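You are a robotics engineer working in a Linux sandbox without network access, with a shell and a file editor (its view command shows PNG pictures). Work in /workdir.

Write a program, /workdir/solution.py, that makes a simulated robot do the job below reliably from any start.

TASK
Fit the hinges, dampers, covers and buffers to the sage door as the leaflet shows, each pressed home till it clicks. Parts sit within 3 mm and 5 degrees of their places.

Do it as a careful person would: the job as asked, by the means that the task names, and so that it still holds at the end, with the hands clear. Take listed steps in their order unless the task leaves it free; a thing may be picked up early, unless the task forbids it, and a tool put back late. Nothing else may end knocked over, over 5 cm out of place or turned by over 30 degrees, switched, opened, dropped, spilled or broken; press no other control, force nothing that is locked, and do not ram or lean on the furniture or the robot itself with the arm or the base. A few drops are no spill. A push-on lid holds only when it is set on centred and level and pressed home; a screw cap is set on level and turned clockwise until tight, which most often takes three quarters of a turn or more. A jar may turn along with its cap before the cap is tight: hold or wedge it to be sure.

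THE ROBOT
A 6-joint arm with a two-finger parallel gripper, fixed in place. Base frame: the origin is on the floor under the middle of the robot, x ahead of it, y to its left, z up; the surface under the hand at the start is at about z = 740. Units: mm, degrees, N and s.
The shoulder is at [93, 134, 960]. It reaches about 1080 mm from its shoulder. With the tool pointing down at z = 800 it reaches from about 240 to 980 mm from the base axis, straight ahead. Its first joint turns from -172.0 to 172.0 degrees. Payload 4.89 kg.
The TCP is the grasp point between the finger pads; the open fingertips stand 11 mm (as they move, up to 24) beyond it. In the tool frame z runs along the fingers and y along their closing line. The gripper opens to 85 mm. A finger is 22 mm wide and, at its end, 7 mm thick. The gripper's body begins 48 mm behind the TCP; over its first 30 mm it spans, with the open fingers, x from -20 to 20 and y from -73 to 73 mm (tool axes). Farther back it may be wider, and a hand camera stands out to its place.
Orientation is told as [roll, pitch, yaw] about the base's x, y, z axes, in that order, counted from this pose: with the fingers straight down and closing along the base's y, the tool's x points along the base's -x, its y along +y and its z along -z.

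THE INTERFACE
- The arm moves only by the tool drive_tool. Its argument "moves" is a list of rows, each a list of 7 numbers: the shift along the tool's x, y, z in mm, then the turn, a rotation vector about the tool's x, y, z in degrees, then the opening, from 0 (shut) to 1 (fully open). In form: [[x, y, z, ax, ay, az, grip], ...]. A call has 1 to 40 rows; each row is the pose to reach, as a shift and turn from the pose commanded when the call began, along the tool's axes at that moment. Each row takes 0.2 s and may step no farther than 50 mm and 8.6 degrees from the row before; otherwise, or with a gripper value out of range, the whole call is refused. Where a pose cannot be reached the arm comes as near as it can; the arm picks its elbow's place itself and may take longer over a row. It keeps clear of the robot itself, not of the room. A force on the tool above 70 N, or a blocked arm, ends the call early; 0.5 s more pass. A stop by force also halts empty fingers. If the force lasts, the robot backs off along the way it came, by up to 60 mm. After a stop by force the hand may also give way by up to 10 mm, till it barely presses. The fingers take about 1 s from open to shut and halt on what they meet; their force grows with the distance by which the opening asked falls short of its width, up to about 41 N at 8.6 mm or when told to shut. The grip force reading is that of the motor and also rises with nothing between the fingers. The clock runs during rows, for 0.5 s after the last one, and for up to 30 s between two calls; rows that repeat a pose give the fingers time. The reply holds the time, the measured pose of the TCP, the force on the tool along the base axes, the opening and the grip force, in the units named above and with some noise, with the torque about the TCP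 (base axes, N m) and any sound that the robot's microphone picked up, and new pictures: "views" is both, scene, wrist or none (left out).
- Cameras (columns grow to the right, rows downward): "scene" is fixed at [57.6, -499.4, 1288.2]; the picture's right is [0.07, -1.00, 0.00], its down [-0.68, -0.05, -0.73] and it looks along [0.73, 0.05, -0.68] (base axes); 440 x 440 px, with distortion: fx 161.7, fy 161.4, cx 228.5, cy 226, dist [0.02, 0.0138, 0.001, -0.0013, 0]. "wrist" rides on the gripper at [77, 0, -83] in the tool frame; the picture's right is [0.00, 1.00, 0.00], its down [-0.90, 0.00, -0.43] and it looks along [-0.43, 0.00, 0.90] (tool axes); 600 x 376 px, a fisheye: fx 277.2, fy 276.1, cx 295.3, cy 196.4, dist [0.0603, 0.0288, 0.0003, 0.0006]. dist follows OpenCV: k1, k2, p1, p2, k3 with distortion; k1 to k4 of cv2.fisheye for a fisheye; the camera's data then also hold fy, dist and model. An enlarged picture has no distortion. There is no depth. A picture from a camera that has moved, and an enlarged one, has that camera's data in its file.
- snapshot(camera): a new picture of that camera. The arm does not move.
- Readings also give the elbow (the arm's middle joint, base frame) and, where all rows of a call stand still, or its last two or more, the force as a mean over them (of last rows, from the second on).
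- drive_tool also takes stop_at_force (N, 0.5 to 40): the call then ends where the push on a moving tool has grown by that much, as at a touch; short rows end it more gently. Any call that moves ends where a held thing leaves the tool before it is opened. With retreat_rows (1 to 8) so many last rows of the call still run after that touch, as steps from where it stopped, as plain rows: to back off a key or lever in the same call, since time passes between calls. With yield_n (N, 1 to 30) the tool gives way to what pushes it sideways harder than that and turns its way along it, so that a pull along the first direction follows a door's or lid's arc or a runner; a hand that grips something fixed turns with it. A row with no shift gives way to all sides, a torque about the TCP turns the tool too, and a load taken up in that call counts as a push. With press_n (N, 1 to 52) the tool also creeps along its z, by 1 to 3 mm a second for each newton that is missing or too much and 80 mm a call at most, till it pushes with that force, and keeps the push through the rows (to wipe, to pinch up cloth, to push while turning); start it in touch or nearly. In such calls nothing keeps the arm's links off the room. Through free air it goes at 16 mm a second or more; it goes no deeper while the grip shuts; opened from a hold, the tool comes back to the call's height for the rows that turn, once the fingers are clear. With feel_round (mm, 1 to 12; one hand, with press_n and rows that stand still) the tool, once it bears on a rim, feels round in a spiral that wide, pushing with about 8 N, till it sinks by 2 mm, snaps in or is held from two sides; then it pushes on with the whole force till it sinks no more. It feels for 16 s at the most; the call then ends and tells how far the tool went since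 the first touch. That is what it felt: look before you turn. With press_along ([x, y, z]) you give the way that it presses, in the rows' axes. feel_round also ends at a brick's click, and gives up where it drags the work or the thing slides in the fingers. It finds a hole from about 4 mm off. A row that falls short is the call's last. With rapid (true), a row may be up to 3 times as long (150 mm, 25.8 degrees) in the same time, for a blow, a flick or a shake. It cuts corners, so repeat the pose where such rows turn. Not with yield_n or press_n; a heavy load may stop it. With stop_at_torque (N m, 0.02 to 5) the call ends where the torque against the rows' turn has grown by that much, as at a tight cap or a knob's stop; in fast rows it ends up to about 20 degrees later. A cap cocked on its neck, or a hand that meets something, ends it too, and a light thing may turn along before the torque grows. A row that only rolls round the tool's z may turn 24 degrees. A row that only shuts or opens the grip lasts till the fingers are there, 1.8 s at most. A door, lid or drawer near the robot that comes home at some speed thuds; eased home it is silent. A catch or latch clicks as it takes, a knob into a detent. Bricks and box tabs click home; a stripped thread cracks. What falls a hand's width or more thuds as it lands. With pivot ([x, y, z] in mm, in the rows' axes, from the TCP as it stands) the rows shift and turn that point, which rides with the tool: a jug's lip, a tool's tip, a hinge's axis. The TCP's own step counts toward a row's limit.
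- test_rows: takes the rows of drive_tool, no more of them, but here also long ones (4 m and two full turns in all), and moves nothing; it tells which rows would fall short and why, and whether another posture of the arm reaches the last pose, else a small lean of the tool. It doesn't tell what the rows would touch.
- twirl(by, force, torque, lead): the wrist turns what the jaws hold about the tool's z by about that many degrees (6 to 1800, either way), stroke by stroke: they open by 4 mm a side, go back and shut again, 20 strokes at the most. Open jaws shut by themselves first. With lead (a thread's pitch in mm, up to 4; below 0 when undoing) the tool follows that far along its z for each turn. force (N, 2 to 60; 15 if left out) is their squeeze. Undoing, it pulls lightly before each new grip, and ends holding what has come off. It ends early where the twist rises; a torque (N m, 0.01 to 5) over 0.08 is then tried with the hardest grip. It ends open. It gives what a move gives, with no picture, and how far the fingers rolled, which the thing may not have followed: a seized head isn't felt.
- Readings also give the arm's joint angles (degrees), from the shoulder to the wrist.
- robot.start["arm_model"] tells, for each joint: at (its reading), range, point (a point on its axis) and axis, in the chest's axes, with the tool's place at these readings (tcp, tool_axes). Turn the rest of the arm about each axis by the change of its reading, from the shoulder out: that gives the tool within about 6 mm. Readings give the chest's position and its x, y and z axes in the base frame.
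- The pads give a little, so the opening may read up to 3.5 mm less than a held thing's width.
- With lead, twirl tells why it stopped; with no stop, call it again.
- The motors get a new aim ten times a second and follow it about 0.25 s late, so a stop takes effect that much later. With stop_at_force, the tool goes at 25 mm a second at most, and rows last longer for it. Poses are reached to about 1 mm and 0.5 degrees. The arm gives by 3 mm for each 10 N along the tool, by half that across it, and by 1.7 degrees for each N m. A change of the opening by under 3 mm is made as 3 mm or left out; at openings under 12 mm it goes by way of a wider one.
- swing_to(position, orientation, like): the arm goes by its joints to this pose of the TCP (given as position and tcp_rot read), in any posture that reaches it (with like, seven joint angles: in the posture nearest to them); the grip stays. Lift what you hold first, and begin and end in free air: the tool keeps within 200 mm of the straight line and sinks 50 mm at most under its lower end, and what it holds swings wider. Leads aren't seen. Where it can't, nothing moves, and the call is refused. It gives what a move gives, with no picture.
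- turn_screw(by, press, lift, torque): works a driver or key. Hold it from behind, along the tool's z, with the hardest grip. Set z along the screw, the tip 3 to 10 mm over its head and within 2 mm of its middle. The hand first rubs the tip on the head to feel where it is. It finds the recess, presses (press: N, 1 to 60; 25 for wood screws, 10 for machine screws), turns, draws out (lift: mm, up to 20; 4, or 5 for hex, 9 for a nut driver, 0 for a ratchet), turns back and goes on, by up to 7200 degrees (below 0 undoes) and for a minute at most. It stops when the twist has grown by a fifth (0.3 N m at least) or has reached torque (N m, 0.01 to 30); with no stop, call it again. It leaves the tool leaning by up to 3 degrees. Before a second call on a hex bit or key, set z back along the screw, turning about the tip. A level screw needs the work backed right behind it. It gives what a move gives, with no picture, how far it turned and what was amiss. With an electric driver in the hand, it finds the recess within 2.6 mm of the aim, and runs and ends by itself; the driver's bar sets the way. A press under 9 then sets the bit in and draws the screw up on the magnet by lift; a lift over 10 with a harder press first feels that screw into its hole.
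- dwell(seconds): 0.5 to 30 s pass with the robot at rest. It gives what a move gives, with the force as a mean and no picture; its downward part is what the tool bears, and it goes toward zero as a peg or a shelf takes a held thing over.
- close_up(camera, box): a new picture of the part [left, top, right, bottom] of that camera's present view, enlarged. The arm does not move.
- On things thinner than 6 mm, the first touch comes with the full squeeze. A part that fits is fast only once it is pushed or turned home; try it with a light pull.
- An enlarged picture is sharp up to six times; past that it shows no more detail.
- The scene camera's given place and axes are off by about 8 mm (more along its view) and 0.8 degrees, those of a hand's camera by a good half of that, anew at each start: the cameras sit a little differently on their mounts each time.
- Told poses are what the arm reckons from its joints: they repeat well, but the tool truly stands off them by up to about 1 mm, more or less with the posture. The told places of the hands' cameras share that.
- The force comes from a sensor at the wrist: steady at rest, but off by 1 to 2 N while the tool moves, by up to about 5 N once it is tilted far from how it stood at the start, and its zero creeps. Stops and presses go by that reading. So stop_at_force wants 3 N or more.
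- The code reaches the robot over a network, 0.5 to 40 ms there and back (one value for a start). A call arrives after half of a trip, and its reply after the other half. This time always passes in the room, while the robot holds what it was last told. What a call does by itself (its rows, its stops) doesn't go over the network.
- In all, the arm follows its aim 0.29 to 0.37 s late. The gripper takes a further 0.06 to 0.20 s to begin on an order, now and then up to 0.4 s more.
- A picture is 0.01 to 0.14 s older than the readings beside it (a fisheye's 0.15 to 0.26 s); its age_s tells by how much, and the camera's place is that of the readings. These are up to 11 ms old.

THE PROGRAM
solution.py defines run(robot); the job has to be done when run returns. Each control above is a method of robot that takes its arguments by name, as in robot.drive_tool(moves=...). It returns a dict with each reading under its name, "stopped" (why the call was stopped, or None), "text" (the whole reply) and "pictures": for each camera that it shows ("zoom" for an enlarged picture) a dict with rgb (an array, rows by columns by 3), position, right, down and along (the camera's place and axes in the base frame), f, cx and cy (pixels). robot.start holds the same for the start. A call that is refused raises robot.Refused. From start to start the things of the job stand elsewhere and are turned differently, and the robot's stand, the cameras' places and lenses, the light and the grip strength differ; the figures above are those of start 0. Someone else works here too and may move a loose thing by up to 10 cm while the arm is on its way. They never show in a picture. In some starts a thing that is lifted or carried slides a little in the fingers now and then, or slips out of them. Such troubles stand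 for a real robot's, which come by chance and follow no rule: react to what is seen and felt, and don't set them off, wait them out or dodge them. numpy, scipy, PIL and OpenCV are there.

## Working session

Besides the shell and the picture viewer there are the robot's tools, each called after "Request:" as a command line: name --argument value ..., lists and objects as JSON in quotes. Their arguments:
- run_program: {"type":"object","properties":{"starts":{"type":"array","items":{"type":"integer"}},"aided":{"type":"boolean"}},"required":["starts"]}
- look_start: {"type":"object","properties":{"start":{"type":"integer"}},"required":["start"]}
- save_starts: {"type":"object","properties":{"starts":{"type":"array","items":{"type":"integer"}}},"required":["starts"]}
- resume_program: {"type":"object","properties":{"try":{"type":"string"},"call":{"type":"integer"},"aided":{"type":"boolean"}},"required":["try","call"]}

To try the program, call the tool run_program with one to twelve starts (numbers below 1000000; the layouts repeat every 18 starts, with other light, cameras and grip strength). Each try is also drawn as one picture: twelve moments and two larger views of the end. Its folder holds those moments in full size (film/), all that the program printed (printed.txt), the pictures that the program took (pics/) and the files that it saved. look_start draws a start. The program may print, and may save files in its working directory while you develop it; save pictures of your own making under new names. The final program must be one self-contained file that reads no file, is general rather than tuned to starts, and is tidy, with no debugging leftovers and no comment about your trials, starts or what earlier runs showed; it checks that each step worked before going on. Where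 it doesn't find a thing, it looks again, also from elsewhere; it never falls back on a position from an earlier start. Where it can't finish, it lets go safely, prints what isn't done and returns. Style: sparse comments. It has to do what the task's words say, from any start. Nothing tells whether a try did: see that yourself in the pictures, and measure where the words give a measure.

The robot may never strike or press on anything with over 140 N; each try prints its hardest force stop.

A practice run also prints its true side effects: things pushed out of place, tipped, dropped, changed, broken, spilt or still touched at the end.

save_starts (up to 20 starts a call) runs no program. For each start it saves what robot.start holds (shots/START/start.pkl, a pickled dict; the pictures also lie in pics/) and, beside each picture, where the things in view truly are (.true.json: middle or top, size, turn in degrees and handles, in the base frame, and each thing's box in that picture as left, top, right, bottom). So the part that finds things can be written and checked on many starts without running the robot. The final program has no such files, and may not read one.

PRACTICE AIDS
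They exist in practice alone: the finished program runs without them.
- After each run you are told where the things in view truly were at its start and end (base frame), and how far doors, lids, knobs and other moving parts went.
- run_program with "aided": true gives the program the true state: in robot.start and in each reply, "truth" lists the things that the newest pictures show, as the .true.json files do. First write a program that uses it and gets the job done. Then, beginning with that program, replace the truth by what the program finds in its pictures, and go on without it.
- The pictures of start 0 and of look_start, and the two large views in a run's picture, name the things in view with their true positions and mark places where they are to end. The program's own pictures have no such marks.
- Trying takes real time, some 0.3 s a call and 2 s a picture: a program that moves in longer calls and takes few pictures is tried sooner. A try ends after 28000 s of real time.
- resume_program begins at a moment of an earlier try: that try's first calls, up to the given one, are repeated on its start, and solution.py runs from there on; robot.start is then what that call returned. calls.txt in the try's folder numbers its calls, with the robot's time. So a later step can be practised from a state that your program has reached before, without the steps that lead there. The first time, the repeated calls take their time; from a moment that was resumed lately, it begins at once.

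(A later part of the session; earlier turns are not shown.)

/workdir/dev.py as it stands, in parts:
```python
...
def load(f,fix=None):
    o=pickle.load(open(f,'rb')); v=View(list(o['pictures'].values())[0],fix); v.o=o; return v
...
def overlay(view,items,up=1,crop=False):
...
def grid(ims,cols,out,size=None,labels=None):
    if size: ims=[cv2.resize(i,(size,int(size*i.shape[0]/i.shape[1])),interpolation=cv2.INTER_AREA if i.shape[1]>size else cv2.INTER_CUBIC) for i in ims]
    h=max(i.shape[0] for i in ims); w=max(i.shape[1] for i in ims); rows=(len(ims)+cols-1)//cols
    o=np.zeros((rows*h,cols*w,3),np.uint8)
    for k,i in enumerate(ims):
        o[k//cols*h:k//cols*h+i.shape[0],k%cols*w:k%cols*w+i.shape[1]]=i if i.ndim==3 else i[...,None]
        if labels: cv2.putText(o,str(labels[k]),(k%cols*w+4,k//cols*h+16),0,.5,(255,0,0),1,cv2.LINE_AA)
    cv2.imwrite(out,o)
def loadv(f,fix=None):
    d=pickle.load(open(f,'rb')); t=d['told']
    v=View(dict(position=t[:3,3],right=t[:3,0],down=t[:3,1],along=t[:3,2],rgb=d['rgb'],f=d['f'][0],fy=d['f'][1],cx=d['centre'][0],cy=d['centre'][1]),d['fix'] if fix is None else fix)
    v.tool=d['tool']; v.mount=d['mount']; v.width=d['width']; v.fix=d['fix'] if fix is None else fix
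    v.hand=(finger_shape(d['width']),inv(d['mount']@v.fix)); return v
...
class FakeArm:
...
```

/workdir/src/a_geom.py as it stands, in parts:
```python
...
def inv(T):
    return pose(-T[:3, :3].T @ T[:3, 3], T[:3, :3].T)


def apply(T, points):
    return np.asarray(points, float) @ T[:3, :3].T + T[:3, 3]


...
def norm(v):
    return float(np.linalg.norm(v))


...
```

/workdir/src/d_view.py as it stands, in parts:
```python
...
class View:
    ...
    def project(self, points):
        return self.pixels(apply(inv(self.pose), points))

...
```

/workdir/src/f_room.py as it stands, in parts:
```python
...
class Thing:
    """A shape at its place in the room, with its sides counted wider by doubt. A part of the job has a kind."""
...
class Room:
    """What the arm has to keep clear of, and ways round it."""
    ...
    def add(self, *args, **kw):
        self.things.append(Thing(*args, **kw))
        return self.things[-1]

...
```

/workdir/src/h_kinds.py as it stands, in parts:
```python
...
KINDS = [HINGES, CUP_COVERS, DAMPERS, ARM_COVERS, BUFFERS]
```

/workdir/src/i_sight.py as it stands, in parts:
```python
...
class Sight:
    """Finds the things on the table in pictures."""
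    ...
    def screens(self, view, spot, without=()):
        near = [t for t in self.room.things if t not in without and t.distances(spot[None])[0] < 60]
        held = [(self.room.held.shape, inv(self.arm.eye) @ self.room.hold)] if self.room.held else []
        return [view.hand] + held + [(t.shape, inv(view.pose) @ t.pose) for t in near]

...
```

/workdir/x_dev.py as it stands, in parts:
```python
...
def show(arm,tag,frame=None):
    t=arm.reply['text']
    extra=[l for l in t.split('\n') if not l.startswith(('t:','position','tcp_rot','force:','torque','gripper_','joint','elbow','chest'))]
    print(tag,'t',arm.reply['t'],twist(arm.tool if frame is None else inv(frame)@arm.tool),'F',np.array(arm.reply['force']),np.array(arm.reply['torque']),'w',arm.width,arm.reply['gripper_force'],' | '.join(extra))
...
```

Request:
run_program --starts '[4,7,13]' --aided true

```text
start 4: the program ran to its end; ended at 760 s after 478 calls; force stops 0; side effects: none; picture: runs/022_start4/film.png
truly, at the start (base frame, mm): press-in hinge middle [822.0, 578.0, 756.0], turned -177.0 degrees; press-in hinge middle [516.0, 499.0, 753.0], turned 54.0 degrees; cup cover middle [681.0, -190.0, 744.0], turned -73.0 degrees; cup cover middle [612.0, -325.0, 744.0], turned 1.0 degrees; hinge damper middle [427.0, 4.0, 750.0], turned 111.0 degrees; hinge damper middle [841.0, -161.0, 750.0], turned 41.0 degrees; arm cover middle [506.0, 76.0, 745.0], turned 3.0 degrees; arm cover middle [754.0, -339.0, 745.0], turned 144.0 degrees; door buffer middle [761.0, 402.0, 746.0], turned 68.0 degrees; door buffer middle [493.0, 356.0, 746.0], turned -169.0 degrees; bored sage door middle [685.0, 150.0, 776.0], turned -90.0 degrees
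truly, at the end (base frame, mm): press-in hinge middle [822.0, 578.0, 756.0], turned -177.0 degrees; press-in hinge middle [515.0, 496.0, 753.0], turned 58.0 degrees; cup cover middle [681.0, -190.0, 744.0], turned -73.0 degrees; cup cover middle [612.0, -325.0, 744.0], turned 1.0 degrees; hinge damper middle [427.0, 4.0, 750.0], turned 111.0 degrees; hinge damper middle [841.0, -161.0, 750.0], turned 41.0 degrees; arm cover middle [506.0, 76.0, 745.0], turned 3.0 degrees; arm cover middle [754.0, -339.0, 745.0], turned 144.0 degrees; door buffer middle [600.0, 0.0, 787.0], turned -53.0 degrees; door buffer middle [599.0, 300.0, 787.0], turned 67.0 degrees; bored sage door middle [684.0, 150.0, 776.0], turned -90.0 degrees; hinge leaflet middle [985.0, 248.0, 873.0], turned -91.0 degrees
5 v71] ===== left cup cover
[ 686.8 c435 v71] ===== right cup cover
[ 686.8 c435 v71] ===== left damper
[ 686.8 c435 v71] ===== right damper
[ 686.8 c435 v71] ===== left arm cover
[ 686.8 c435 v71] ===== right arm cover
[ 686.8 c435 v71] ===== left buffer
[ 686.8 c435 v71] inspect [-345.5 -169.1  -38. ]
[ 689.5 c437 v72]   identify [-352.  -158.6  -38. ] 2876 63 -0.15 -> ('hinge', array([-345.4, -169.5,  -33.9]), array([ 0.  ,  0.3 , -0.95])) 0.91 2.5s
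[ 689.5 c437 v72] pick buffer [-206.  -192.   -39.9] cost 153 w 12.3 open 32 lean 10/80 [-20.25   0.    15.81]
[ 694.3 c439 v73]   fit BUFFER [-0.01 -0.7  -0.15  0.14  0.   -0.  ] 0.91
[ 699.3 c442 v73]   touch 0.28 lat [-0.1  -0.42] True
[ 699.3 c442 v73]   fit BUFFER [-0.01 -0.    0.07  0.04  0.   -0.  ] 0.91
[ 703.3 c445 v73]   picked True width 12.0 34.0 [-0.24  0.   -0.63  0.   -0.    0.  ]
[ 708.8 c447 v74]   in hand [-0.22 -0.09 -0.01  0.   -0.16  0.01] 0.66 free [ 1.09 -0.09 -0.94  0.01 -1.97  0.33] 0.94
[ 708.8 c447 v74]   fit BUFFER_HOLE [ 0.65 -0.66  0.   -0.    0.    0.  ] 0.92
[ 714.4 c451 v74]   touch 6.73 lat [-0.08  0.15] True
[ 716.3 c452 v74]   push 6 [ 0.02 -0.45  2.13] F [2.5 1.  1.3] w 12.0
[ 718.1 c453 v74]   push 6 [-0.58 -0.75  1.53] F [ 5.3 -0.6  7.1] w 12.0
[ 719.7 c454 v74]    heard  snap
[ 719.7 c454 v74]   push 16 [-0.58 -0.05  0.33] F [ 7.08 -0.09 12.86] w 12.0
[ 722.6 c457 v75]   fit BUFFER [ 1.89 -0.33  0.37  0.01  0.11  0.01] 0.89
[ 722.6 c457 v75] ===== right buffer
[ 722.6 c457 v75] pick buffer [-251.5   77.   -39.8] cost 168 w 12.3 open 21 lean 10/80 [-20.25   0.    15.81]
[ 728.5 c460 v76]   fit BUFFER [-0.    0.15  0.07 -0.68  0.   -0.  ] 0.86
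[ 733.5 c463 v76]   touch 0.14 lat [ 0.42 -0.41] True
[ 733.5 c463 v76]   fit BUFFER [-0.    0.   -0.05 -0.16  0.    0.  ] 0.83
[ 737.2 c466 v76]   picked True width 12.0 33.4 [-0.29  0.    0.23  0.   -0.3   0.  ]
[ 744.6 c468 v77]   in hand [ 0.49 -0.15  0.02  0.   -0.    0.04] 0.61 free [ 1.41 -0.12 -0.48  0.01 -1.49  0.19] 0.95
[ 744.6 c468 v77]   fit BUFFER_HOLE [-0.74 -0.23  0.    0.   -0.    0.  ] 0.88
[ 750.3 c472 v77]   touch 6.58 lat [ 0.17 -0.18] True
[ 752.1 c473 v77]   push 6 [0.47 0.22 1.38] F [3.2 0.4 7.4] w 12.0
[ 753.8 c474 v77]    heard  snap
[ 753.8 c474 v77]   push 16 [0.67 0.02 0.28] F [ 4.63  0.33 12.74] w 12.0
[ 757.1 c477 v78]   fit BUFFER [ 1.19 -0.2   0.25 -0.01  0.08 -0.01] 0.94
not fitted: left hinge, right hinge, left cup cover, right cup cover, left damper, right damper, left arm cover, right arm cover

start 7: the program ran to its end; ended at 409 s after 253 calls; force stops 0; side effects: none; picture: runs/022_start7/film.png
truly, at the start (base frame, mm): press-in hinge middle [714.0, 373.0, 759.0], turned 115.0 degrees; press-in hinge middle [802.0, 456.0, 765.0], turned 36.0 degrees; cup cover middle [659.0, -365.0, 744.0], turned -140.0 degrees; cup cover middle [372.0, -150.0, 744.0], turned -27.0 degrees; hinge damper middle [804.0, -171.0, 750.0], turned -1.0 degrees; hinge damper middle [513.0, -193.0, 750.0], turned -172.0 degrees; arm cover middle [587.0, -138.0, 745.0], turned 18.0 degrees; door buffer middle [505.0, 472.0, 746.0], turned 109.0 degrees; door buffer middle [522.0, 252.0, 746.0], turned 132.0 degrees
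truly, at the end (base frame, mm): press-in hinge middle [801.0, -9.0, 793.0], turned -90.0 degrees; press-in hinge middle [801.0, 211.0, 793.0], turned -90.0 degrees; cup cover middle [760.0, 211.0, 790.0], turned -90.0 degrees; cup cover middle [760.0, -9.0, 790.0], turned -90.0 degrees; hinge damper middle [797.0, 211.0, 811.0], turned -90.0 degrees; hinge damper middle [797.0, -9.0, 811.0], turned -90.0 degrees; arm cover middle [833.0, -9.0, 806.0], turned 90.0 degrees; arm cover middle [833.0, 211.0, 806.0], turned -90.0 degrees; door buffer middle [600.0, -50.0, 787.0], turned -45.0 degrees; door buffer middle [600.0, 250.0, 787.0], turned 54.0 degrees; bored sage door middle [685.0, 101.0, 776.0], turned -90.0 degrees; hinge leaflet middle [962.0, 91.0, 873.0], turned -93.0 degrees
c200 v48]   fit ARM_COVER [ 1.92  2.13  0.   -0.   -0.   -0.62] 0.41
[ 328.6 c205 v48]   picked True width 23.6 39.1 [-0.04  0.    3.55  0.   -0.2   0.  ]
[ 335.8 c208 v49]   in hand [ 0.14 -0.01  0.11 -0.03  0.1   0.12] 0.91 free [ 0.25 -0.02 -0.05  0.    0.29  0.37] 0.91
[ 335.8 c208 v49]   fit HINGE [ 0.34  0.08 -0.    0.   -0.    0.21] 0.74
[ 340.9 c211 v49]   touch 1.31 lat [-0.03 -0.31] True
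[ 342.6 c212 v49]   push 16 [-0.13  0.59  0.71] F [-1.61  0.16 12.7 ] w 23.6
[ 344.2 c213 v49]    heard  snap
[ 344.2 c213 v49]   push 23 [-0.03  0.29 -0.19] F [-5.44  0.76 21.2 ] w 23.6
[ 347.7 c216 v50]   fit ARM_COVER [-0.11  0.41  0.46  0.05 -0.1  -0.08] 0.91
[ 347.7 c216 v50] ===== left buffer
[ 347.7 c216 v50] pick buffer [-151.7 -162.9  -39.8] cost 149 w 12.3 open 32 lean 10/80 [-20.25   0.    15.81]
[ 350.8 c218 v51]   fit BUFFER [-0.   -0.12 -0.34  1.49  0.   -0.  ] 0.78
[ 355.9 c221 v51]   touch -0.15 lat [-0.22 -0.2 ] True
[ 355.9 c221 v51]   fit BUFFER [-0.    0.01 -0.33  0.27  0.    0.  ] 0.72
[ 359.8 c224 v51]   picked True width 12.4 39.2 [ 0.23  0.   -0.07 -0.   -0.    0.  ]
[ 365.5 c226 v52]   in hand [ 0.15  0.06  0.01 -0.    0.05  0.  ] 0.59 free [ 1.04  0.05 -0.55 -0.   -3.99 -0.09] 0.87
[ 365.5 c226 v52]   fit BUFFER_HOLE [ 1.14 -0.09  0.    0.    0.    0.  ] 1.0
[ 370.6 c229 v52]   touch 1.2 lat [-0.08 -0.21] True
[ 372.2 c230 v52]   push 16 [ 0.02 -0.41  0.7 ] F [ 0.39 -2.29 13.  ] w 12.4
[ 373.9 c231 v52]    heard  snap
[ 373.9 c231 v52]   push 23 [-0.18 -0.31 -0.4 ] F [ 1.97 -1.83 20.66] w 12.4
[ 376.9 c234 v53]   fit BUFFER [ 0.93  0.18  0.2  -0.07  0.06  0.  ] 0.69
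[ 376.9 c234 v53] ===== right buffer
[ 376.9 c234 v53] pick buffer [-371.6 -180.   -39.9] cost 147 w 12.3 open 32 lean 10/80 [-20.25   0.    15.81]
[ 381.2 c236 v54]   fit BUFFER [-0.01  0.23 -0.36 -0.86  0.    0.  ] 0.84
[ 386.2 c239 v54]   touch 0.18 lat [0.09 0.68] True
[ 386.2 c239 v54]   fit BUFFER [-0.    0.01 -0.1  -0.23  0.    0.  ] 0.79
[ 390.2 c242 v54]   picked True width 12.4 38.6 [ 0.19  0.   -0.8  -0.   -0.    0.  ]
[ 396.3 c244 v55]   in hand [ 0.01  0.11  0.   -0.   -0.07 -0.03] 0.61 free [ 1.22 -0.02 -0.43 -0.01 -3.03 -0.31] 0.92
[ 396.3 c244 v55]   fit BUFFER_HOLE [-0.34 -0.05  0.    0.   -0.    0.  ] 1.0
[ 402.3 c248 v55]   touch 1.38 lat [0.21 0.42] True
[ 403.9 c249 v55]    heard  snap
[ 403.9 c249 v55]   push 16 [ 0.51  0.82 -0.02] F [-4.8  -0.86 11.41] w 12.4
[ 406.8 c252 v56]   fit BUFFER [ 1.58  0.62  0.3  -0.06  0.1   0.  ] 0.76
all parts are fitted

start 13: the program ran to its end; ended at 461 s after 279 calls; force stops 0; side effects: none; picture: runs/022_start13/film.png
truly, at the start (base frame, mm): press-in hinge middle [518.0, 374.0, 753.0], turned 167.0 degrees; press-in hinge middle [530.0, 516.0, 753.0], turned 36.0 degrees; cup cover middle [752.0, -355.0, 744.0], turned -105.0 degrees; cup cover middle [850.0, -192.0, 744.0], turned 66.0 degrees; hinge damper middle [812.0, -280.0, 750.0], turned 154.0 degrees; hinge damper middle [424.0, -47.0, 750.0], turned -21.0 degrees; arm cover middle [540.0, -248.0, 745.0], turned -24.0 degrees; arm cover middle [523.0, -75.0, 745.0], turned 165.0 degrees; bored sage door middle [685.0, 150.0, 776.0], turned -90.0 degrees
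truly, at the end (base frame, mm): press-in hinge middle [801.0, 41.0, 793.0], turned -90.0 degrees; press-in hinge middle [801.0, 261.0, 793.0], turned -90.0 degrees; cup cover middle [760.0, 261.0, 790.0], turned -90.0 degrees; cup cover middle [760.0, 41.0, 790.0], turned -89.0 degrees; hinge damper middle [797.0, 41.0, 811.0], turned -90.0 degrees; hinge damper middle [797.0, 261.0, 811.0], turned -90.0 degrees; arm cover middle [833.0, 41.0, 806.0], turned 90.0 degrees; arm cover middle [833.0, 261.0, 806.0], turned -89.0 degrees; door buffer middle [599.0, 300.0, 787.0], turned 79.0 degrees; door buffer middle [601.0, 0.0, 787.0], turned -41.0 degrees; bored sage door middle [685.0, 151.0, 776.0], turned -90.0 degrees; hinge leaflet middle [1008.0, 217.0, 873.0], turned -108.0 degrees
1.08  0.   -0.  ] 0.72
[ 368.3 c226 v49]   touch 0.14 lat [ 0.21 -0.01] True
[ 368.3 c226 v49]   fit BUFFER [-0.    0.01 -0.06  0.32  0.   -0.  ] 0.72
[ 372.2 c229 v49]   picked True width 12.2 43.4 [ 0.08  0.   -0.33 -0.   -0.1   0.  ]
[ 379.0 c231 v50]   in hand [-0.26 -0.27 -0.01  0.01 -0.15  0.07] 0.56 free [ 0.91 -0.19 -0.73  0.01 -1.87  0.43] 0.92
[ 379.0 c231 v50]   fit BUFFER_HOLE [ 0.92 -0.46  0.    0.    0.    0.  ] 1.0
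[ 383.9 c234 v50]   touch 0.75 lat [-0.27 -0.4 ] True
[ 385.5 c235 v50]   push 16 [-0.37 -0.51  0.35] F [ 3.52  0.06 12.9 ] w 12.2
[ 387.1 c236 v50]    heard  snap
[ 387.1 c236 v50]   push 23 [-0.87 -0.21 -0.95] F [ 3.44  0.34 19.72] w 12.2
[ 390.0 c239 v51]   fit BUFFER [ 1.07  0.29  0.19 -0.02  0.05  0.03] 0.61
[ 390.0 c239 v51] ===== right buffer
[ 390.0 c239 v51] pick buffer [-331.4  100.   -39.9] cost 152 w 12.3 open 32 lean 10/80 [-20.25   0.    15.81]
[ 394.1 c241 v52]   fit BUFFER [-0.    0.25 -0.04 -1.01  0.    0.  ] 0.85
[ 399.2 c244 v52]   touch 0.07 lat [ 0.34 -0.05] True
[ 399.2 c244 v52]   fit BUFFER [-0.    0.06 -0.05 -0.72  0.   -0.  ] 0.85
[ 403.1 c247 v52]   picked True width 12.5 43.5 [ 0.55  0.   -0.25 -0.    0.3   0.  ]
[ 410.8 c250 v53]   in hand [ 0.02 -0.39 -0.    0.01 -0.    0.08] 0.42 free [ 0.98 -0.43 -0.91  0.02 -2.96  0.68] 0.84
right buffer: the buffer has shifted in the fingers
[ 412.1 c251 v53] set down [-317.4  101.4  -19.9]
[ 424.2 c256 v53]   touch 0.0 lat [-0.2 -0.2] True
[ 427.1 c258 v53] inspect [-331.7  100.4  -38. ]
[ 429.2 c260 v54]   identify [-330.3   99.5  -38. ] 140 9 0.11 -> ('buffer', array([-331.8,  101. ,  -39.9]), array([ 1., -0.,  0.])) 0.93 0.4s
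[ 429.2 c260 v54] pick buffer [-331.8  101.   -39.9] cost 150 w 12.3 open 32 lean 10/80 [-20.25   0.    15.81]
[ 432.1 c262 v55]   fit BUFFER [-0.    0.49  0.09 -1.14  0.   -0.  ] 0.91
[ 437.3 c265 v55]   touch 0.2 lat [0.32 0.38] True
[ 437.3 c265 v55]   fit BUFFER [-0.   -0.06  0.01 -1.02  0.   -0.  ] 0.91
[ 441.2 c268 v55]   picked True width 12.2 43.9 [-0.3   0.    0.08  0.   -0.1   0.  ]
[ 448.8 c271 v56]   in hand [-0.6  -0.19 -0.02  0.01 -0.2   0.04] 0.59 free [ 1.   -0.2  -1.2   0.01 -2.22  0.41] 0.94
[ 448.8 c271 v56]   fit BUFFER_HOLE [-0.21  0.05 -0.    0.   -0.    0.  ] 1.0
[ 453.7 c274 v56]   touch 0.89 lat [0.13 0.51] True
[ 455.4 c275 v56]    heard  snap
[ 455.4 c275 v56]   push 16 [ 0.53  0.81 -0.81] F [ 1.23 -4.16 13.64] w 12.2
[ 458.2 c278 v57]   fit BUFFER [ 1.81  0.01  0.31 -0.06  0.11 -0.02] 0.67
all parts are fitted
```

```bash
cd /workdir && head -75 runs/022_start4/printed.txt | cut -c1-220; echo; cat runs/022_start7/printed.txt | cut -c1-200 | head -130
```

```text
[  16.4 c13 v4] door [684.6  149.9  786.07   0.     0.   -89.97] fix [-0.55  2.74 -7.64 -0.18 -0.31 -0.07]
[  16.4 c13 v4] ===== left hinge
[  16.4 c13 v4] survey 0
[  32.0 c27 v11] fixture REST [-388.8   21.6  -46.1] 0.62
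[  35.1 c29 v12] fixture LEAFLET [-100.   306.1  -46. ] 0.0
[  37.4 c31 v13] fixture LEAFLET [-94.  306.1 -46. ] 0.0
[  40.1 c33 v14] fixture LEAFLET [-100.   306.1  -46. ] 0.0
[  40.1 c33 v14] inspect [  75.  -179.5  -38. ]
[  43.4 c35 v15]   identify [  74.  -179.4  -38. ] 591 17 -1.13 -> ('arm cover', array([  74.6, -179.1,  -40.3]), array([-0., -0., -1.])) 1.06 0.7s
[  43.4 c35 v15]   identify [137.9 -93.8 -38. ] 339 34 -1.2 -> None 0.55 2.1s
[  43.4 c35 v15] inspect [-205.8 -192.8  -38. ]
[  48.4 c37 v16]   identify [-205.9 -194.1  -38. ] 150 9 0.12 -> ('buffer', array([-206. , -192. ,  -39.9]), array([ 1., -0., -0.])) 1.06 0.3s
[  48.4 c37 v16] inspect [-252.2   76.   -38. ]
[  50.7 c39 v17]   identify [-252.6   76.6  -38. ] 148 9 -0.07 -> ('buffer', array([-251.5,   77. ,  -39.8]), array([ 1., -0.,  0.])) 0.91 0.4s
[  50.7 c39 v17] inspect [339.1  -5.6 -38. ]
[  53.9 c41 v18]   identify [337.4  -8.9 -38. ] 1361 34 -1.02 -> ('cup cover', array([339.5,  -5. , -42. ]), array([ 0.,  0., -1.])) 1.06 1.1s
[  53.9 c41 v18] inspect [474.6 -76.  -38. ]
[  56.6 c43 v19]   identify [473.9 -79.3 -38. ] 1301 33 -0.99 -> ('cup cover', array([474.8, -73.5, -42. ]), array([ 0., -0., -1.])) 1.06 1.0s
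[  56.6 c43 v19] inspect [306.7 155.3 -38. ]
[  60.6 c45 v20]   identify [308.1 152.6 -38. ] 887 21 -0.52 -> ('damper', array([311.5, 155.6, -35.5]), array([ 0., -0., -1.])) 1.04 1.2s
[  60.6 c45 v20] inspect [488.9  68.4 -38. ]
[  64.4 c47 v21]   identify [488.4  69.1 -38. ] 605 17 -1.03 -> ('arm cover', array([488.9,  69.1, -40.3]), array([ 0.,  0., -1.])) 1.06 0.9s
[  64.4 c47 v21] inspect [ 149.3 -260.4  -38. ]
[  67.7 c49 v22]   identify [ 147.6 -260.7  -38. ] 821 20 -0.6 -> ('damper', array([ 145.7, -258.8,  -35.5]), array([-0.,  0., -1.])) 0.84 2.6s
[  67.7 c49 v22] inspect [-350.6 -161.8  -38. ]
[  73.2 c51 v23]   identify [-355.1 -158.4  -38. ] 2893 62 -0.15 -> ('hinge', array([-349.1, -167.8,  -33.3]), array([-0.  ,  0.3 , -0.95])) 0.94 2.4s
[  73.2 c51 v23] inspect [-435.7  144.2  -38. ]
[  77.7 c53 v24]   identify [-434.9  142.6  -38. ] 1790 60 -0.27 -> ('hinge', array([-428.8,  138.2,  -31.4]), array([-0.39,  0.27, -0.88])) 0.89 2.8s
[  77.7 c53 v24] stock {'hinge': 2, 'cup cover': 2, 'damper': 2, 'arm cover': 2, 'buffer': 2}
[  77.7 c53 v24] pick hinge [-349.1 -167.8  -33.3] cost 29 w 17.8 open 38 lean 17/0 [ 0.   28.   33.08]
[  83.3 c55 v25]   fit HINGE [-0.73 -0.14 -0.16  0.44  0.13  0.06] 0.82
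[  91.0 c60 v25]   picked True width 18.1 33.4 [-0.37  0.    0.07  0.    0.22  0.  ]
left hinge: no free way for the arm
[  92.7 c61 v25] set down [-352.5 -173.9   -7.5]
[  98.6 c65 v25]   touch -0.2 lat [-0.5 -0.2] True
[ 101.0 c67 v25] inspect [-349.  -168.2  -38. ]
[ 103.5 c69 v26]   identify [-355.1 -158.9  -38. ] 2853 62 -0.2 -> ('hinge', array([-348.9, -168.6,  -33.7]), array([ 0.01,  0.3 , -0.95])) 0.93 2.4s
[ 103.5 c69 v26] pick hinge [-348.9 -168.6  -33.7] cost 29 w 17.8 open 38 lean 18/0 [ 0.   28.   33.08]
[ 108.6 c71 v27]   fit HINGE [-0.12 -0.19  0.18  0.53 -0.54 -0.08] 0.81
[ 116.3 c76 v27]   picked True width 18.1 33.6 [ 0.11  0.    0.25  0.   -0.08  0.  ]
left hinge: no free way for the arm
[ 117.8 c77 v27] set down [-353.6 -174.5   -7.5]
[ 123.8 c81 v27]   touch -0.1 lat [-0.1 -0.4] True
[ 126.7 c83 v27] inspect [-349.4 -168.6  -38. ]
[ 129.2 c85 v28]   identify [-355.7 -160.5  -38. ] 2853 62 -0.13 -> ('hinge', array([-349.8, -169.8,  -33.8]), array([ 0.01,  0.3 , -0.95])) 0.92 2.6s
[ 129.2 c85 v28] pick hinge [-349.8 -169.8  -33.8] cost 29 w 17.8 open 38 lean 18/0 [ 0.   28.   33.08]
[ 134.5 c87 v29]   fit HINGE [-0.05 -1.19  0.04  0.46 -0.48  0.09] 0.83
[ 142.2 c92 v29]   picked True width 18.1 33.6 [-0.06  0.    0.17  0.    0.16  0.  ]
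left hinge: no free way for the arm
[ 143.8 c93 v29] set down [-353.4 -175.1   -7.5]
[ 149.6 c97 v29]   touch 0.0 lat [-0.1  0.3] True
[ 152.1 c99 v29] inspect [-349.2 -168.6  -38. ]
[ 154.6 c101 v30]   identify [-355.3 -159.4  -38. ] 2858 62 -0.12 -> ('hinge', array([-349.1, -169.1,  -33.6]), array([ 0.01,  0.3 , -0.95])) 0.93 2.3s
[ 154.6 c101 v30] pick hinge [-349.1 -169.1  -33.6] cost 29 w 17.8 open 38 lean 18/0 [ 0.   28.   33.08]
[ 159.5 c103 v31]   fit HINGE [-0.19  0.11 -0.    0.49 -0.52 -0.09] 0.83
[ 167.2 c108 v31]   picked True width 18.1 33.9 [-0.1   0.   -0.61  0.   -0.06  0.  ]
left hinge: no free way for the arm
[ 168.8 c109 v31] set down [-353.4 -175.    -8.5]
[ 174.7 c113 v31]   touch 0.1 lat [-0.2 -0.4] True
[ 177.3 c115 v31] inspect [-349.5 -169.5  -38. ]
[ 179.8 c117 v32]   identify [-355.2 -159.5  -38. ] 2867 62 -0.14 -> ('hinge', array([-349. , -169.7,  -33.7]), array([ 0.01,  0.3 , -0.95])) 0.94 2.4s
[ 179.8 c117 v32] pick hinge [-349.  -169.7  -33.7] cost 29 w 17.8 open 38 lean 17/0 [ 0.   28.   33.08]
[ 184.9 c119 v33]   fit HINGE [-0.29 -0.12  0.57  0.47 -0.45 -0.13] 0.82
[ 192.6 c124 v33]   picked True width 18.1 33.1 [-0.36  0.    0.24  0.    0.1   0.  ]
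left hinge: no free way for the arm
[ 194.1 c125 v33] set down [-352.9 -175.8   -7.1]
[ 200.1 c129 v33]   touch 0.0 lat [0.3 0.2] True
[ 202.8 c131 v33] inspect [-348.5 -169.7  -38. ]
[ 205.3 c133 v34]   identify [-354.8 -159.2  -38. ] 2876 62 -0.1 -> ('hinge', array([-348.4, -169.5,  -33.6]), array([ 0.01,  0.3 , -0.95])) 0.94 2.1s
[ 205.3 c133 v34] pick hinge [-348.4 -169.5  -33.6] cost 29 w 17.8 open 38 lean 18/0 [ 0.   28.   33.08]
[ 210.2 c135 v35]   fit HINGE [-0.02 -0.01  0.14  0.51 -0.43 -0.02] 0.82
[ 217.9 c140 v35]   picked True width 18.1 33.6 [ 0.31  0.   -0.18  0.   -0.25  0.  ]
left hinge: no free way for the arm
[ 219.4 c141 v35] set down [-353.  -175.8   -8. ]
[ 225.4 c145 v35]   touch 0.0 lat [0.  0.4] True

[  17.1 c13 v4] door [684.71 100.77 785.97  -0.    -0.   -90.01] fix [ 5.16  0.36 -5.52 -0.1   0.26 -0.18]
[  17.1 c13 v4] ===== left hinge
[  17.1 c13 v4] survey 0
[  32.4 c27 v11] fixture REST [-399.2   80.6  -46.2] 0.76
[  35.4 c29 v12] fixture LEAFLET [ 12.1 278.9 -46. ] 0.95
[  35.4 c29 v12] inspect [-286.7   35.2  -38. ]
[  39.0 c31 v13]   identify [-270.6   29.6  -38. ] 2929 59 -0.03 -> ('hinge', array([-272.9,   29.8,  -28.5]), array([-0.  ,  0.41, -0.91])) 0.93 2.6s
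[  39.0 c31 v13] inspect [272.8 121.2 -38. ]
[  44.2 c33 v14]   identify [267.6 119.9 -38. ] 928 20 -0.4 -> ('damper', array([271.2, 118.5, -35.5]), array([ 0., -0., -1.])) 1.05 1.2s
[  44.2 c33 v14] inspect [-340.3  146.3  -26. ]
[  48.4 c35 v15]   identify [-360.   123.4  -26. ] 2782 60 -0.17 -> ('hinge', array([-355.4,  117.2,  -21.6]), array([-0.  ,  0.3 , -0.95])) 0.94 2.2s
[  48.4 c35 v15] inspect [240.  -98.6 -38. ]
[  53.5 c37 v16]   identify [239.  -98.3 -38. ] 580 17 -1.03 -> ('arm cover', array([238.9, -97.9, -40.2]), array([-0.,  0., -1.])) 1.06 0.5s
[  53.5 c37 v16] inspect [236.3  45.3 -38. ]
[  55.7 c39 v17]   identify [235.5  46.7 -38. ] 557 17 -0.99 -> ('arm cover', array([235.1,  46.6, -40.2]), array([-0.,  0., -1.])) 1.06 0.7s
[  55.7 c39 v17] inspect [-151.  -164.9  -38. ]
[  58.8 c41 v18]   identify [-151.1 -164.5  -38. ] 138 8 -0.06 -> ('buffer', array([-151.7, -162.9,  -39.8]), array([ 1., -0., -0.])) 1.03 0.4s
[  58.8 c41 v18] inspect [464.9 -26.2 -38. ]
[  62.3 c43 v19]   identify [464.1 -28.6 -38. ] 1366 34 -1.08 -> ('cup cover', array([465.3, -25.5, -42. ]), array([-0.,  0., -1.])) 1.06 0.7s
[  62.3 c43 v19] inspect [360.  -66.5 -38. ]
[  64.5 c45 v20] inspect [ 295.2 -170.   -38. ]
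[  66.1 c47 v21]   identify [ 298.1 -170.1  -38. ] 911 21 -0.34 -> ('damper', array([ 293.2, -171.9,  -35.5]), array([-0.,  0., -1.])) 1.04 1.0s
[  66.1 c47 v21] inspect [ 247.6 -315.8  -38. ]
[  68.8 c49 v22]   identify [ 247.5 -317.9  -38. ] 1289 31 -0.94 -> ('cup cover', array([ 250.4, -313.6,  -42. ]), array([-0., -0., -1.])) 1.06 1.0s
[  68.8 c49 v22] inspect [-372.4 -179.9  -38. ]
[  73.2 c51 v23]   identify [-372.  -180.3  -38. ] 141 8 0.04 -> ('buffer', array([-371.6, -180. ,  -39.9]), array([ 1., -0.,  0.])) 1.03 0.4s
[  73.2 c51 v23] stock {'hinge': 2, 'cup cover': 2, 'damper': 2, 'arm cover': 2, 'buffer': 2}
[  73.2 c51 v23] pick hinge [-355.4  117.2  -21.6] cost 33 w 17.8 open 38 lean 17/0 [ 0.   28.   33.08]
[  76.2 c53 v24]   fit HINGE [ 0.21 -0.15  0.27  0.18 -0.01 -0.12] 0.93
[  83.9 c58 v24]   picked True width 18.0 39.0 [-0.16  0.    0.19  0.   -0.35  0.  ]
[  89.3 c60 v25]   in hand [ 0.15  0.13  0.   -0.29 -0.    0.26] 0.84 free [ 0.14  0.11  0.02 -0.57  0.03  0.14] 0.86
[  89.3 c60 v25]   fit BORE [ 0.04 -0.2  -0.   -0.    0.   -0.  ] 0.91
[  96.2 c64 v25]   touch 0.96 lat [ 0.19 -0.21] True
[  98.9 c67 v26]   fit HINGE [ 0.12 -0.17 -0.09  0.25  0.04  0.13] 0.9
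[ 104.9 c71 v26]   touch 1.4 lat [-0.18  0.78] True
[ 106.6 c72 v26]    heard  snap
[ 106.6 c72 v26]   push 27 [-0.38  1.18 -0.5 ] F [-5.99 -0.46 19.89] w 0.0
[ 107.8 c73 v26] ===== right hinge
[ 107.8 c73 v26] pick hinge [-272.9   29.8  -28.5] cost 47 w 17.8 open 38 lean 24/0 [ 0.   28.   33.08]
[ 110.3 c75 v27]   fit HINGE [-0.23  0.06  1.15  0.49  0.08 -0.02] 0.83
[ 118.0 c80 v27]   picked True width 18.0 39.2 [-0.48  0.   -0.03  0.   -0.17  0.  ]
[ 126.5 c83 v28]   in hand [ 0.42  0.19 -0.    0.09  0.21  0.05] 0.71 free [ 0.44  0.17 -0.05  0.21  0.24  0.05] 0.71
[ 126.5 c83 v28]   fit BORE [-0.2   0.41 -0.    0.   -0.    0.05] 0.97
[ 132.0 c86 v28]   touch 1.39 lat [0.2  0.56] True
[ 134.7 c89 v29]   fit HINGE [-0.3   0.01  0.11  0.01  0.14  0.  ] 0.88
[ 144.3 c94 v29]   touch 1.4 lat [-0.15  0.39] True
[ 145.9 c95 v29]    heard  snap
[ 145.9 c95 v29]   push 27 [ 0.15 -0.31 -0.3 ] F [-6.2   1.96 19.85] w 0.0
[ 147.1 c96 v29] ===== left cup cover
[ 147.1 c96 v29] pick cup cover [465.3 -25.5 -42. ] cost 27 w 67.6 open 84 lean 0/0 [ 0.    0.   14.63]
[ 150.1 c98 v30]   fit CUP_COVER [-0.11 -0.09  0.04  0.   -0.   -0.05] 1.0
[ 150.1 c98 v30]   fit CUP_COVER [ 0.11  0.09  0.04 -0.01 -0.    0.  ] 0.98
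[ 155.8 c101 v30]   touch -0.09 lat [ 0.07 -0.11] True
[ 155.8 c101 v30]   fit CUP_COVER [ 0.01  0.12  0.07  0.   -0.    0.  ] 1.0
[ 161.0 c104 v30]   picked True width 68.0 37.8 [-0.21  0.    0.38  0.   -0.01  0.  ]
[ 167.0 c106 v31]   in hand [ 0.26 -0.    0.06  0.02  0.96 -0.26] 1.0 free [ 0.04  0.    0.37 -0.1   0.91 -0.35] 1.0
[ 167.0 c106 v31]   fit HINGE [-0.04 -0.14 -0.   -0.    0.    0.1 ] 0.87
[ 172.6 c109 v31]   touch 1.95 lat [ 0.29 -0.03] True
[ 174.5 c110 v31]   push 6 [-0.21  0.07  1.45] F [ 2.  -1.1  5.8] w 68.0
[ 176.1 c111 v31]   push 16 [-0.41  0.27  0.65] F [ 0.03 -1.1  13.46] w 68.0
[ 177.7 c112 v31]    heard  snap
[ 177.7 c112 v31]   push 23 [0.19 0.27 0.15] F [-2.17 -1.57 21.43] w 68.0
[ 181.1 c115 v32]   fit CUP_COVER [-0.27  0.    0.21 -0.15  0.23  0.31] 0.95
[ 181.1 c115 v32] ===== right cup cover
[ 181.1 c115 v32] pick cup cover [ 250.4 -313.6  -42. ] cost 27 w 67.6 open 84 lean 0/0 [ 0.    0.   14.63]
[ 184.7 c117 v33]   fit CUP_COVER [-0.28 -0.94 -0.02  0.    0.    0.08] 0.74
[ 184.7 c117 v33]   fit CUP_COVER [ 0.28  0.91 -0.03  0.   -0.    0.04] 1.0
[ 184.7 c117 v33]   picked False width 84.0 0.1 False
[ 184.7 c117 v33] pick cup cover [ 249.8 -312.9  -42.1] cost 27 w 67.6 open 84 lean 0/0 [ 0.    0.   14.63]
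[ 188.9 c120 v34]   fit CUP_COVER [ 0.18 -1.11  0.01  0.    0.   -0.07] 1.0
[ 188.9 c120 v34]   fit CUP_COVER [-0.18  1.08 -0.   -0.   -0.   -0.09] 0.98
[ 194.7 c123 v34]   touch 0.14 lat [-0.21  0.27] True
[ 194.7 c123 v34]   fit CUP_COVER [0.   0.02 0.01 0.   0.   0.  ] 1.0
[ 201.6 c126 v34]   picked True width 68.0 37.9 [-0.25  0.    0.49  0.    0.39  0.  ]
[ 206.1 c128 v35]   in hand [ 0.05 -0.    0.02  0.03  0.3   0.01] 1.0 free [-0.01 -0.    0.1   0.08  0.31  0.05] 1.0
[ 206.1 c128 v35]   fit HINGE [ 0.06 -0.03 -0.   -0.   -0.    0.09] 0.86
[ 210.9 c131 v35]   touch 1.39 lat [ 0.12 -0.12] True
[ 212.5 c132 v35]   push 16 [0.22 0.78 1.09] F [-3.39  0.91 13.85] w 68.0
[ 214.2 c133 v35]   push 23 [0.22 0.88 0.99] F [-6.04  1.22 21.97] w 68.0
[ 215.8 c134 v35]    heard  snap
[ 215.8 c134 v35]   push 29 [ 0.32  0.58 -0.01] F [-7.89  1.59 27.26] w 68.0
[ 219.1 c137 v36]   fit CUP_COVER [-0.28  0.64  0.14 -0.23 -0.15  0.  ] 0.95
[ 219.1 c137 v36] ===== left damper
[ 219.1 c137 v36] pick damper [271.2 118.5 -35.5] cost 34 w 23.4 open 43 lean 0/0 [ 0.    0.   19.87]
[ 222.4 c139 v37]   fit DAMPER [ 0.34 -0.92  0.03  0.    0.   -0.06] 0.99
[ 222.4 c139 v37]   fit DAMPER [-0.34  0.85  0.03 -0.   -0.    0.  ] 0.83
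[ 227.9 c142 v37]   touch -0.03 lat [-0.27  0.03] True
[ 227.9 c142 v37]   fit DAMPER [ 0.01  0.06  0.02  0.   -0.   -0.03] 0.99
[ 232.2 c145 v37]   picked True width 23.6 38.9 [ 0.3   0.    0.44  0.   -0.01  0.  ]
[ 236.8 c147 v38]   in hand [ 0.03  0.08 -0.05 -0.01 -0.45  0.02] 0.97 free [ 0.41  0.15 -0.58  0.05 -0.21 -0.05] 0.97
[ 236.8 c147 v38]   fit HINGE [ 0.04 -0.14  0.   -0.   -0.   -0.16] 0.9
[ 242.0 c150 v38]   touch 0.88 lat [-0.16  0.32] True
[ 243.6 c151 v38]   push 16 [-0.16  0.82  0.58] F [-2.63  0.04 12.81] w 23.6
[ 245.3 c152 v38]    heard  snap
[ 245.3 c152 v38]   push 23 [-0.26  0.62 -0.32] F [-5.5  -0.18 21.41] w 23.6
[ 248.6 c155 v39]   fit DAMPER [-0.05 -0.71  0.55 -0.07 -0.16 -0.23] 0.98
[ 248.6 c155 v39] ===== right damper
[ 248.6 c155 v39] pick damper [ 293.2 -171.9  -35.5] cost 34 w 23.4 open 43 lean 0/0 [ 0.    0.   19.87]
[ 252.0 c157 v40]   fit DAMPER [-0.18 -0.46  0.03  0.   -0.    0.11] 1.0
[ 252.0 c157 v40]   fit DAMPER [ 0.19  0.43  0.02 -0.   -0.    0.12] 0.83
[ 257.4 c160 v40]   touch 0.31 lat [-0.16 -0.23] True
[ 257.4 c160 v40]   fit DAMPER [-0.01 -0.06  0.03  0.   -0.   -0.01] 1.0
[ 261.8 c163 v40]   picked True width 23.6 38.6 [-0.05  0.   -0.52  0.    0.1   0.  ]
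[ 265.0 c165 v41]   in hand [ 0.08  0.22  0.02 -0.03  0.16  0.31] 1.0 free [ 0.14  0.11 -0.01 -0.06  0.32  0.83] 1.0
[ 265.0 c165 v41]   fit HINGE [-0.15  0.02  0.   -0.   -0.   -0.31] 0.86
[ 270.1 c168 v41]   touch 1.37 lat [ 0.46 -0.23] True
[ 271.7 c169 v41]   push 16 [0.56 0.37 1.37] F [-2.56  0.93 13.19] w 23.6
[ 273.4 c170 v41]    heard  snap
[ 273.4 c170 v41]   push 23 [0.26 0.17 0.37] F [-4.58  1.66 20.89] w 23.6
[ 276.7 c173 v42]   fit DAMPER [ 0.15 -0.12  0.38 -0.02 -0.26  0.07] 0.98
[ 276.7 c173 v42] ===== left arm cover
[ 276.7 c173 v42] pick arm cover [238.9 -97.9 -40.2] cost 36 w 23.4 open 43 lean 0/0 [ 0.    0.   17.87]
[ 280.6 c175 v43]   fit ARM_COVER [-0.   -0.15 -0.    0.    0.   -0.02] 0.0
[ 280.6 c175 v43]   fit ARM_COVER [ 0.03  0.02  0.    0.   -0.   -0.03] 0.0
left arm cover: the arm cover isn't where it was
[ 281.9 c176 v43] inspect [238.9 -97.9 -38. ]
[ 284.9 c178 v44]   identify [ 298.  -106.1  -38. ] 533 16 -1.11 -> ('arm cover', array([ 298. , -105.7,  -40.2]), array([ 0., -0., -1.])) 1.06 0.3s
[ 284.9 c178 v44] pick arm cover [ 298.  -105.7  -40.2] cost 36 w 23.4 open 43 lean 0/0 [ 0.    0.   17.87]
[ 288.3 c180 v45]   fit ARM_COVER [ 0.37 -0.8   0.02  0.   -0.    0.36] 0.99
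[ 288.3 c180 v45]   fit ARM_COVER [0.64 1.82 0.   0.   0.   0.28] 0.41
[ 293.6 c183 v45]   touch -0.03 lat [0.   0.49] True
[ 293.6 c183 v45]   fit ARM_COVER [ 0.02  0.11  0.02  0.   -0.    0.01] 0.96
[ 297.8 c186 v45]   picked True width 23.6 38.7 [-0.61  0.    0.65  0.   -0.01  0.  ]
[ 302.9 c188 v46]   in hand [ 1.02  0.05  0.02  0.01 -0.26 -0.03] 0.89 free [ 1.06  0.04 -0.02  0.01 -0.3  -0.09] 0.91
[ 302.9 c188 v46]   fit HINGE [ 0.11  0.52 -0.    0.    0.    0.13] 0.67
[ 309.2 c192 v46]   touch 0.61 lat [ 0.09 -0.2 ] True
[ 310.9 c193 v46]   push 16 [-0.01  0.5   0.31] F [-2.26  0.   12.62] w 23.6
[ 312.5 c194 v46]    heard  snap
[ 312.5 c194 v46]   push 23 [-0.01  0.4  -0.69] F [-3.11  0.49 20.6 ] w 23.6
[ 316.1 c197 v47]   fit ARM_COVER [-0.42  0.3   0.48  0.02 -0.13 -0.04] 0.91
```

View /workdir/runs/022_start7/film.png

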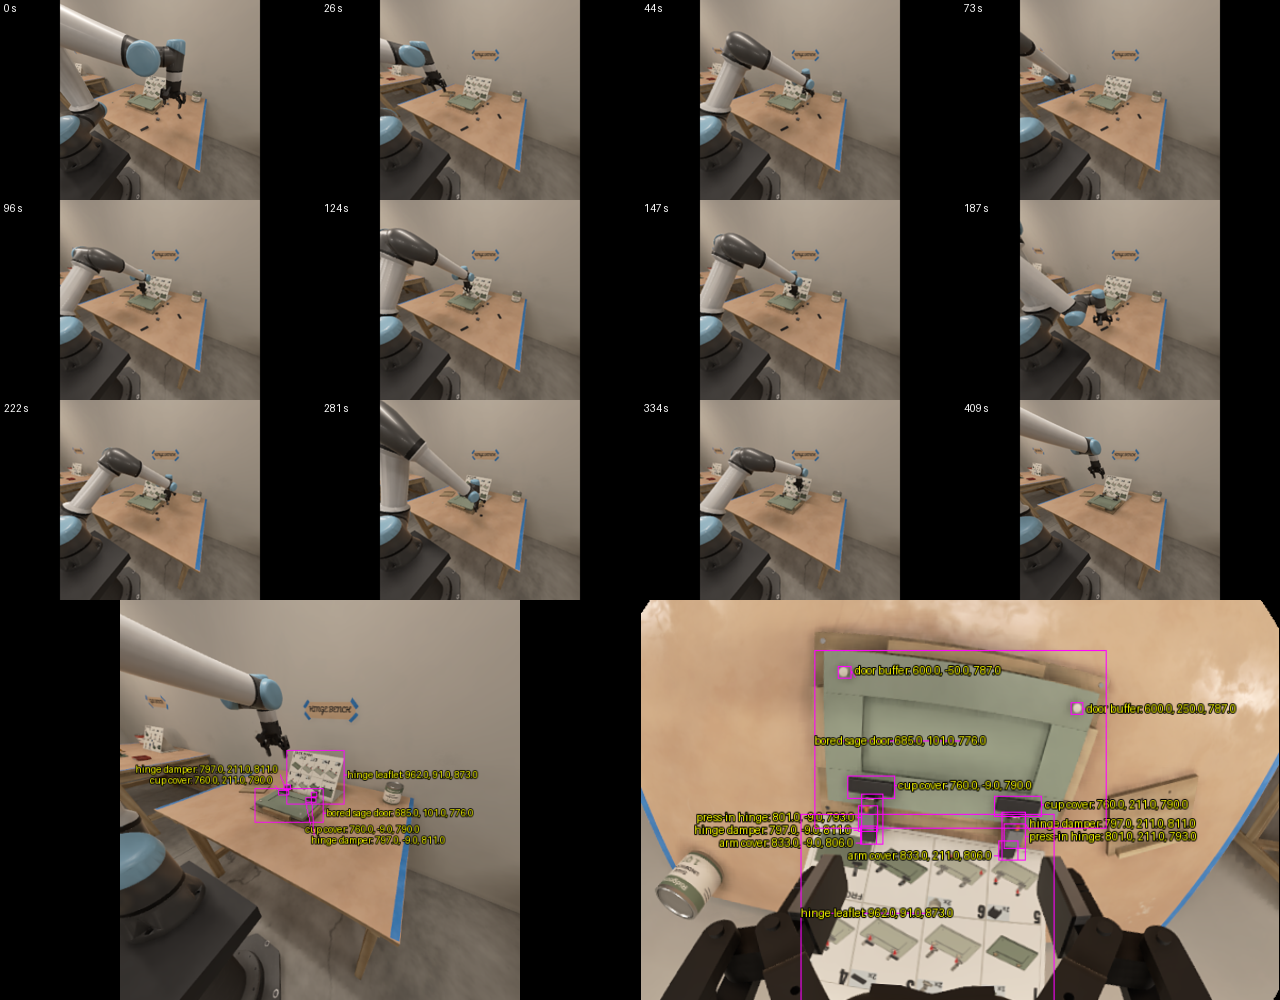

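```bash
cd /workdir && cat >> dev.py <<'E'
def rec(run,n):
    f=f'/workdir/runs/{run}/v{n:03d}.pkl'; d=pickle.load(open(f,'rb')); v=loadv(f)
    arm=FakeArm(pickle.load(open('/workdir/shots/4/start.pkl','rb'))); arm.eye=d['mount']@d['fix']; room=Room(arm); room.table=d['table']
    KS={id(k.shape):k for k in KINDS}
    for nm,T,fit in d['things']:
        t=room.add(globals()[nm],T,KS.get(id(globals()[nm]))); t.fitted=fit
    if d['held']: sh=globals()[d['held'][0]]; room.held=Thing(sh,v.tool@d['held'][1],KS[id(sh)]); room.hold=d['held'][1]
    v.d=d; return v,room,Sight(arm,room,d['door'],d['hue'])
def nearest(v,room):
    return min([t for t in room.things if t.kind],key=lambda t:norm(v.project(t.middle)[0]-v.size/2)+1e4*(apply(inv(v.pose),t.middle)[2]<0))
E
cat > show.py <<'E'
# show.py out run:n run:n ...   (raw + believed things)
exec(open('/workdir/dev.py').read())
ims=[];lab=[]
for a in sys.argv[3:]:
    run,n=a.split(':'); v,room,S=rec(run,int(n))
    items=[(t.shape,inv(v.pose)@t.pose,S.screens(v,t.middle,[t])) for t in room.things if t.kind and apply(inv(v.pose),t.middle)[2]>0]
    if room.held: items.append((room.held.shape,inv(v.pose)@room.held.pose,[v.hand]))
    ims.append(v.rgb[::-1,::-1,::-1] if sys.argv[2]=='raw' else overlay(v,items)[::-1,::-1]); lab.append(a)
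grid(ims,min(4,len(ims)),f'view/{sys.argv[1]}.png',size=480,labels=lab)
E
grep -n -B8 -A3 "3.55" runs/022_start7/printed.txt | cut -c1-200; python3 show.py a raw 022_start7:30 022_start7:33 022_start7:34 022_start7:45 022_start7:51 022_start7:52 022_start7:53 022_start13:53
```

```text
127-[ 310.9 c193 v46]   push 16 [-0.01  0.5   0.31] F [-2.26  0.   12.62] w 23.6
128-[ 312.5 c194 v46]    heard  snap
129-[ 312.5 c194 v46]   push 23 [-0.01  0.4  -0.69] F [-3.11  0.49 20.6 ] w 23.6
130-[ 316.1 c197 v47]   fit ARM_COVER [-0.42  0.3   0.48  0.02 -0.13 -0.04] 0.91
131-[ 316.1 c197 v47] ===== right arm cover
132-[ 316.1 c197 v47] pick arm cover [235.1  46.6 -40.2] cost 61 w 23.4 open 32 lean 0/0 [ 0.    0.   19.37]
133-[ 321.1 c200 v48]   fit ARM_COVER [ 0.06 -0.33  0.01 -0.   -0.   -0.52] 0.94
134-[ 321.1 c200 v48]   fit ARM_COVER [ 1.92  2.13  0.   -0.   -0.   -0.62] 0.41
135:[ 328.6 c205 v48]   picked True width 23.6 39.1 [-0.04  0.    3.55  0.   -0.2   0.  ]
136-[ 335.8 c208 v49]   in hand [ 0.14 -0.01  0.11 -0.03  0.1   0.12] 0.91 free [ 0.25 -0.02 -0.05  0.    0.29  0.37] 0.91
137-[ 335.8 c208 v49]   fit HINGE [ 0.34  0.08 -0.    0.   -0.    0.21] 0.74
138-[ 340.9 c211 v49]   touch 1.31 lat [-0.03 -0.31] True
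```

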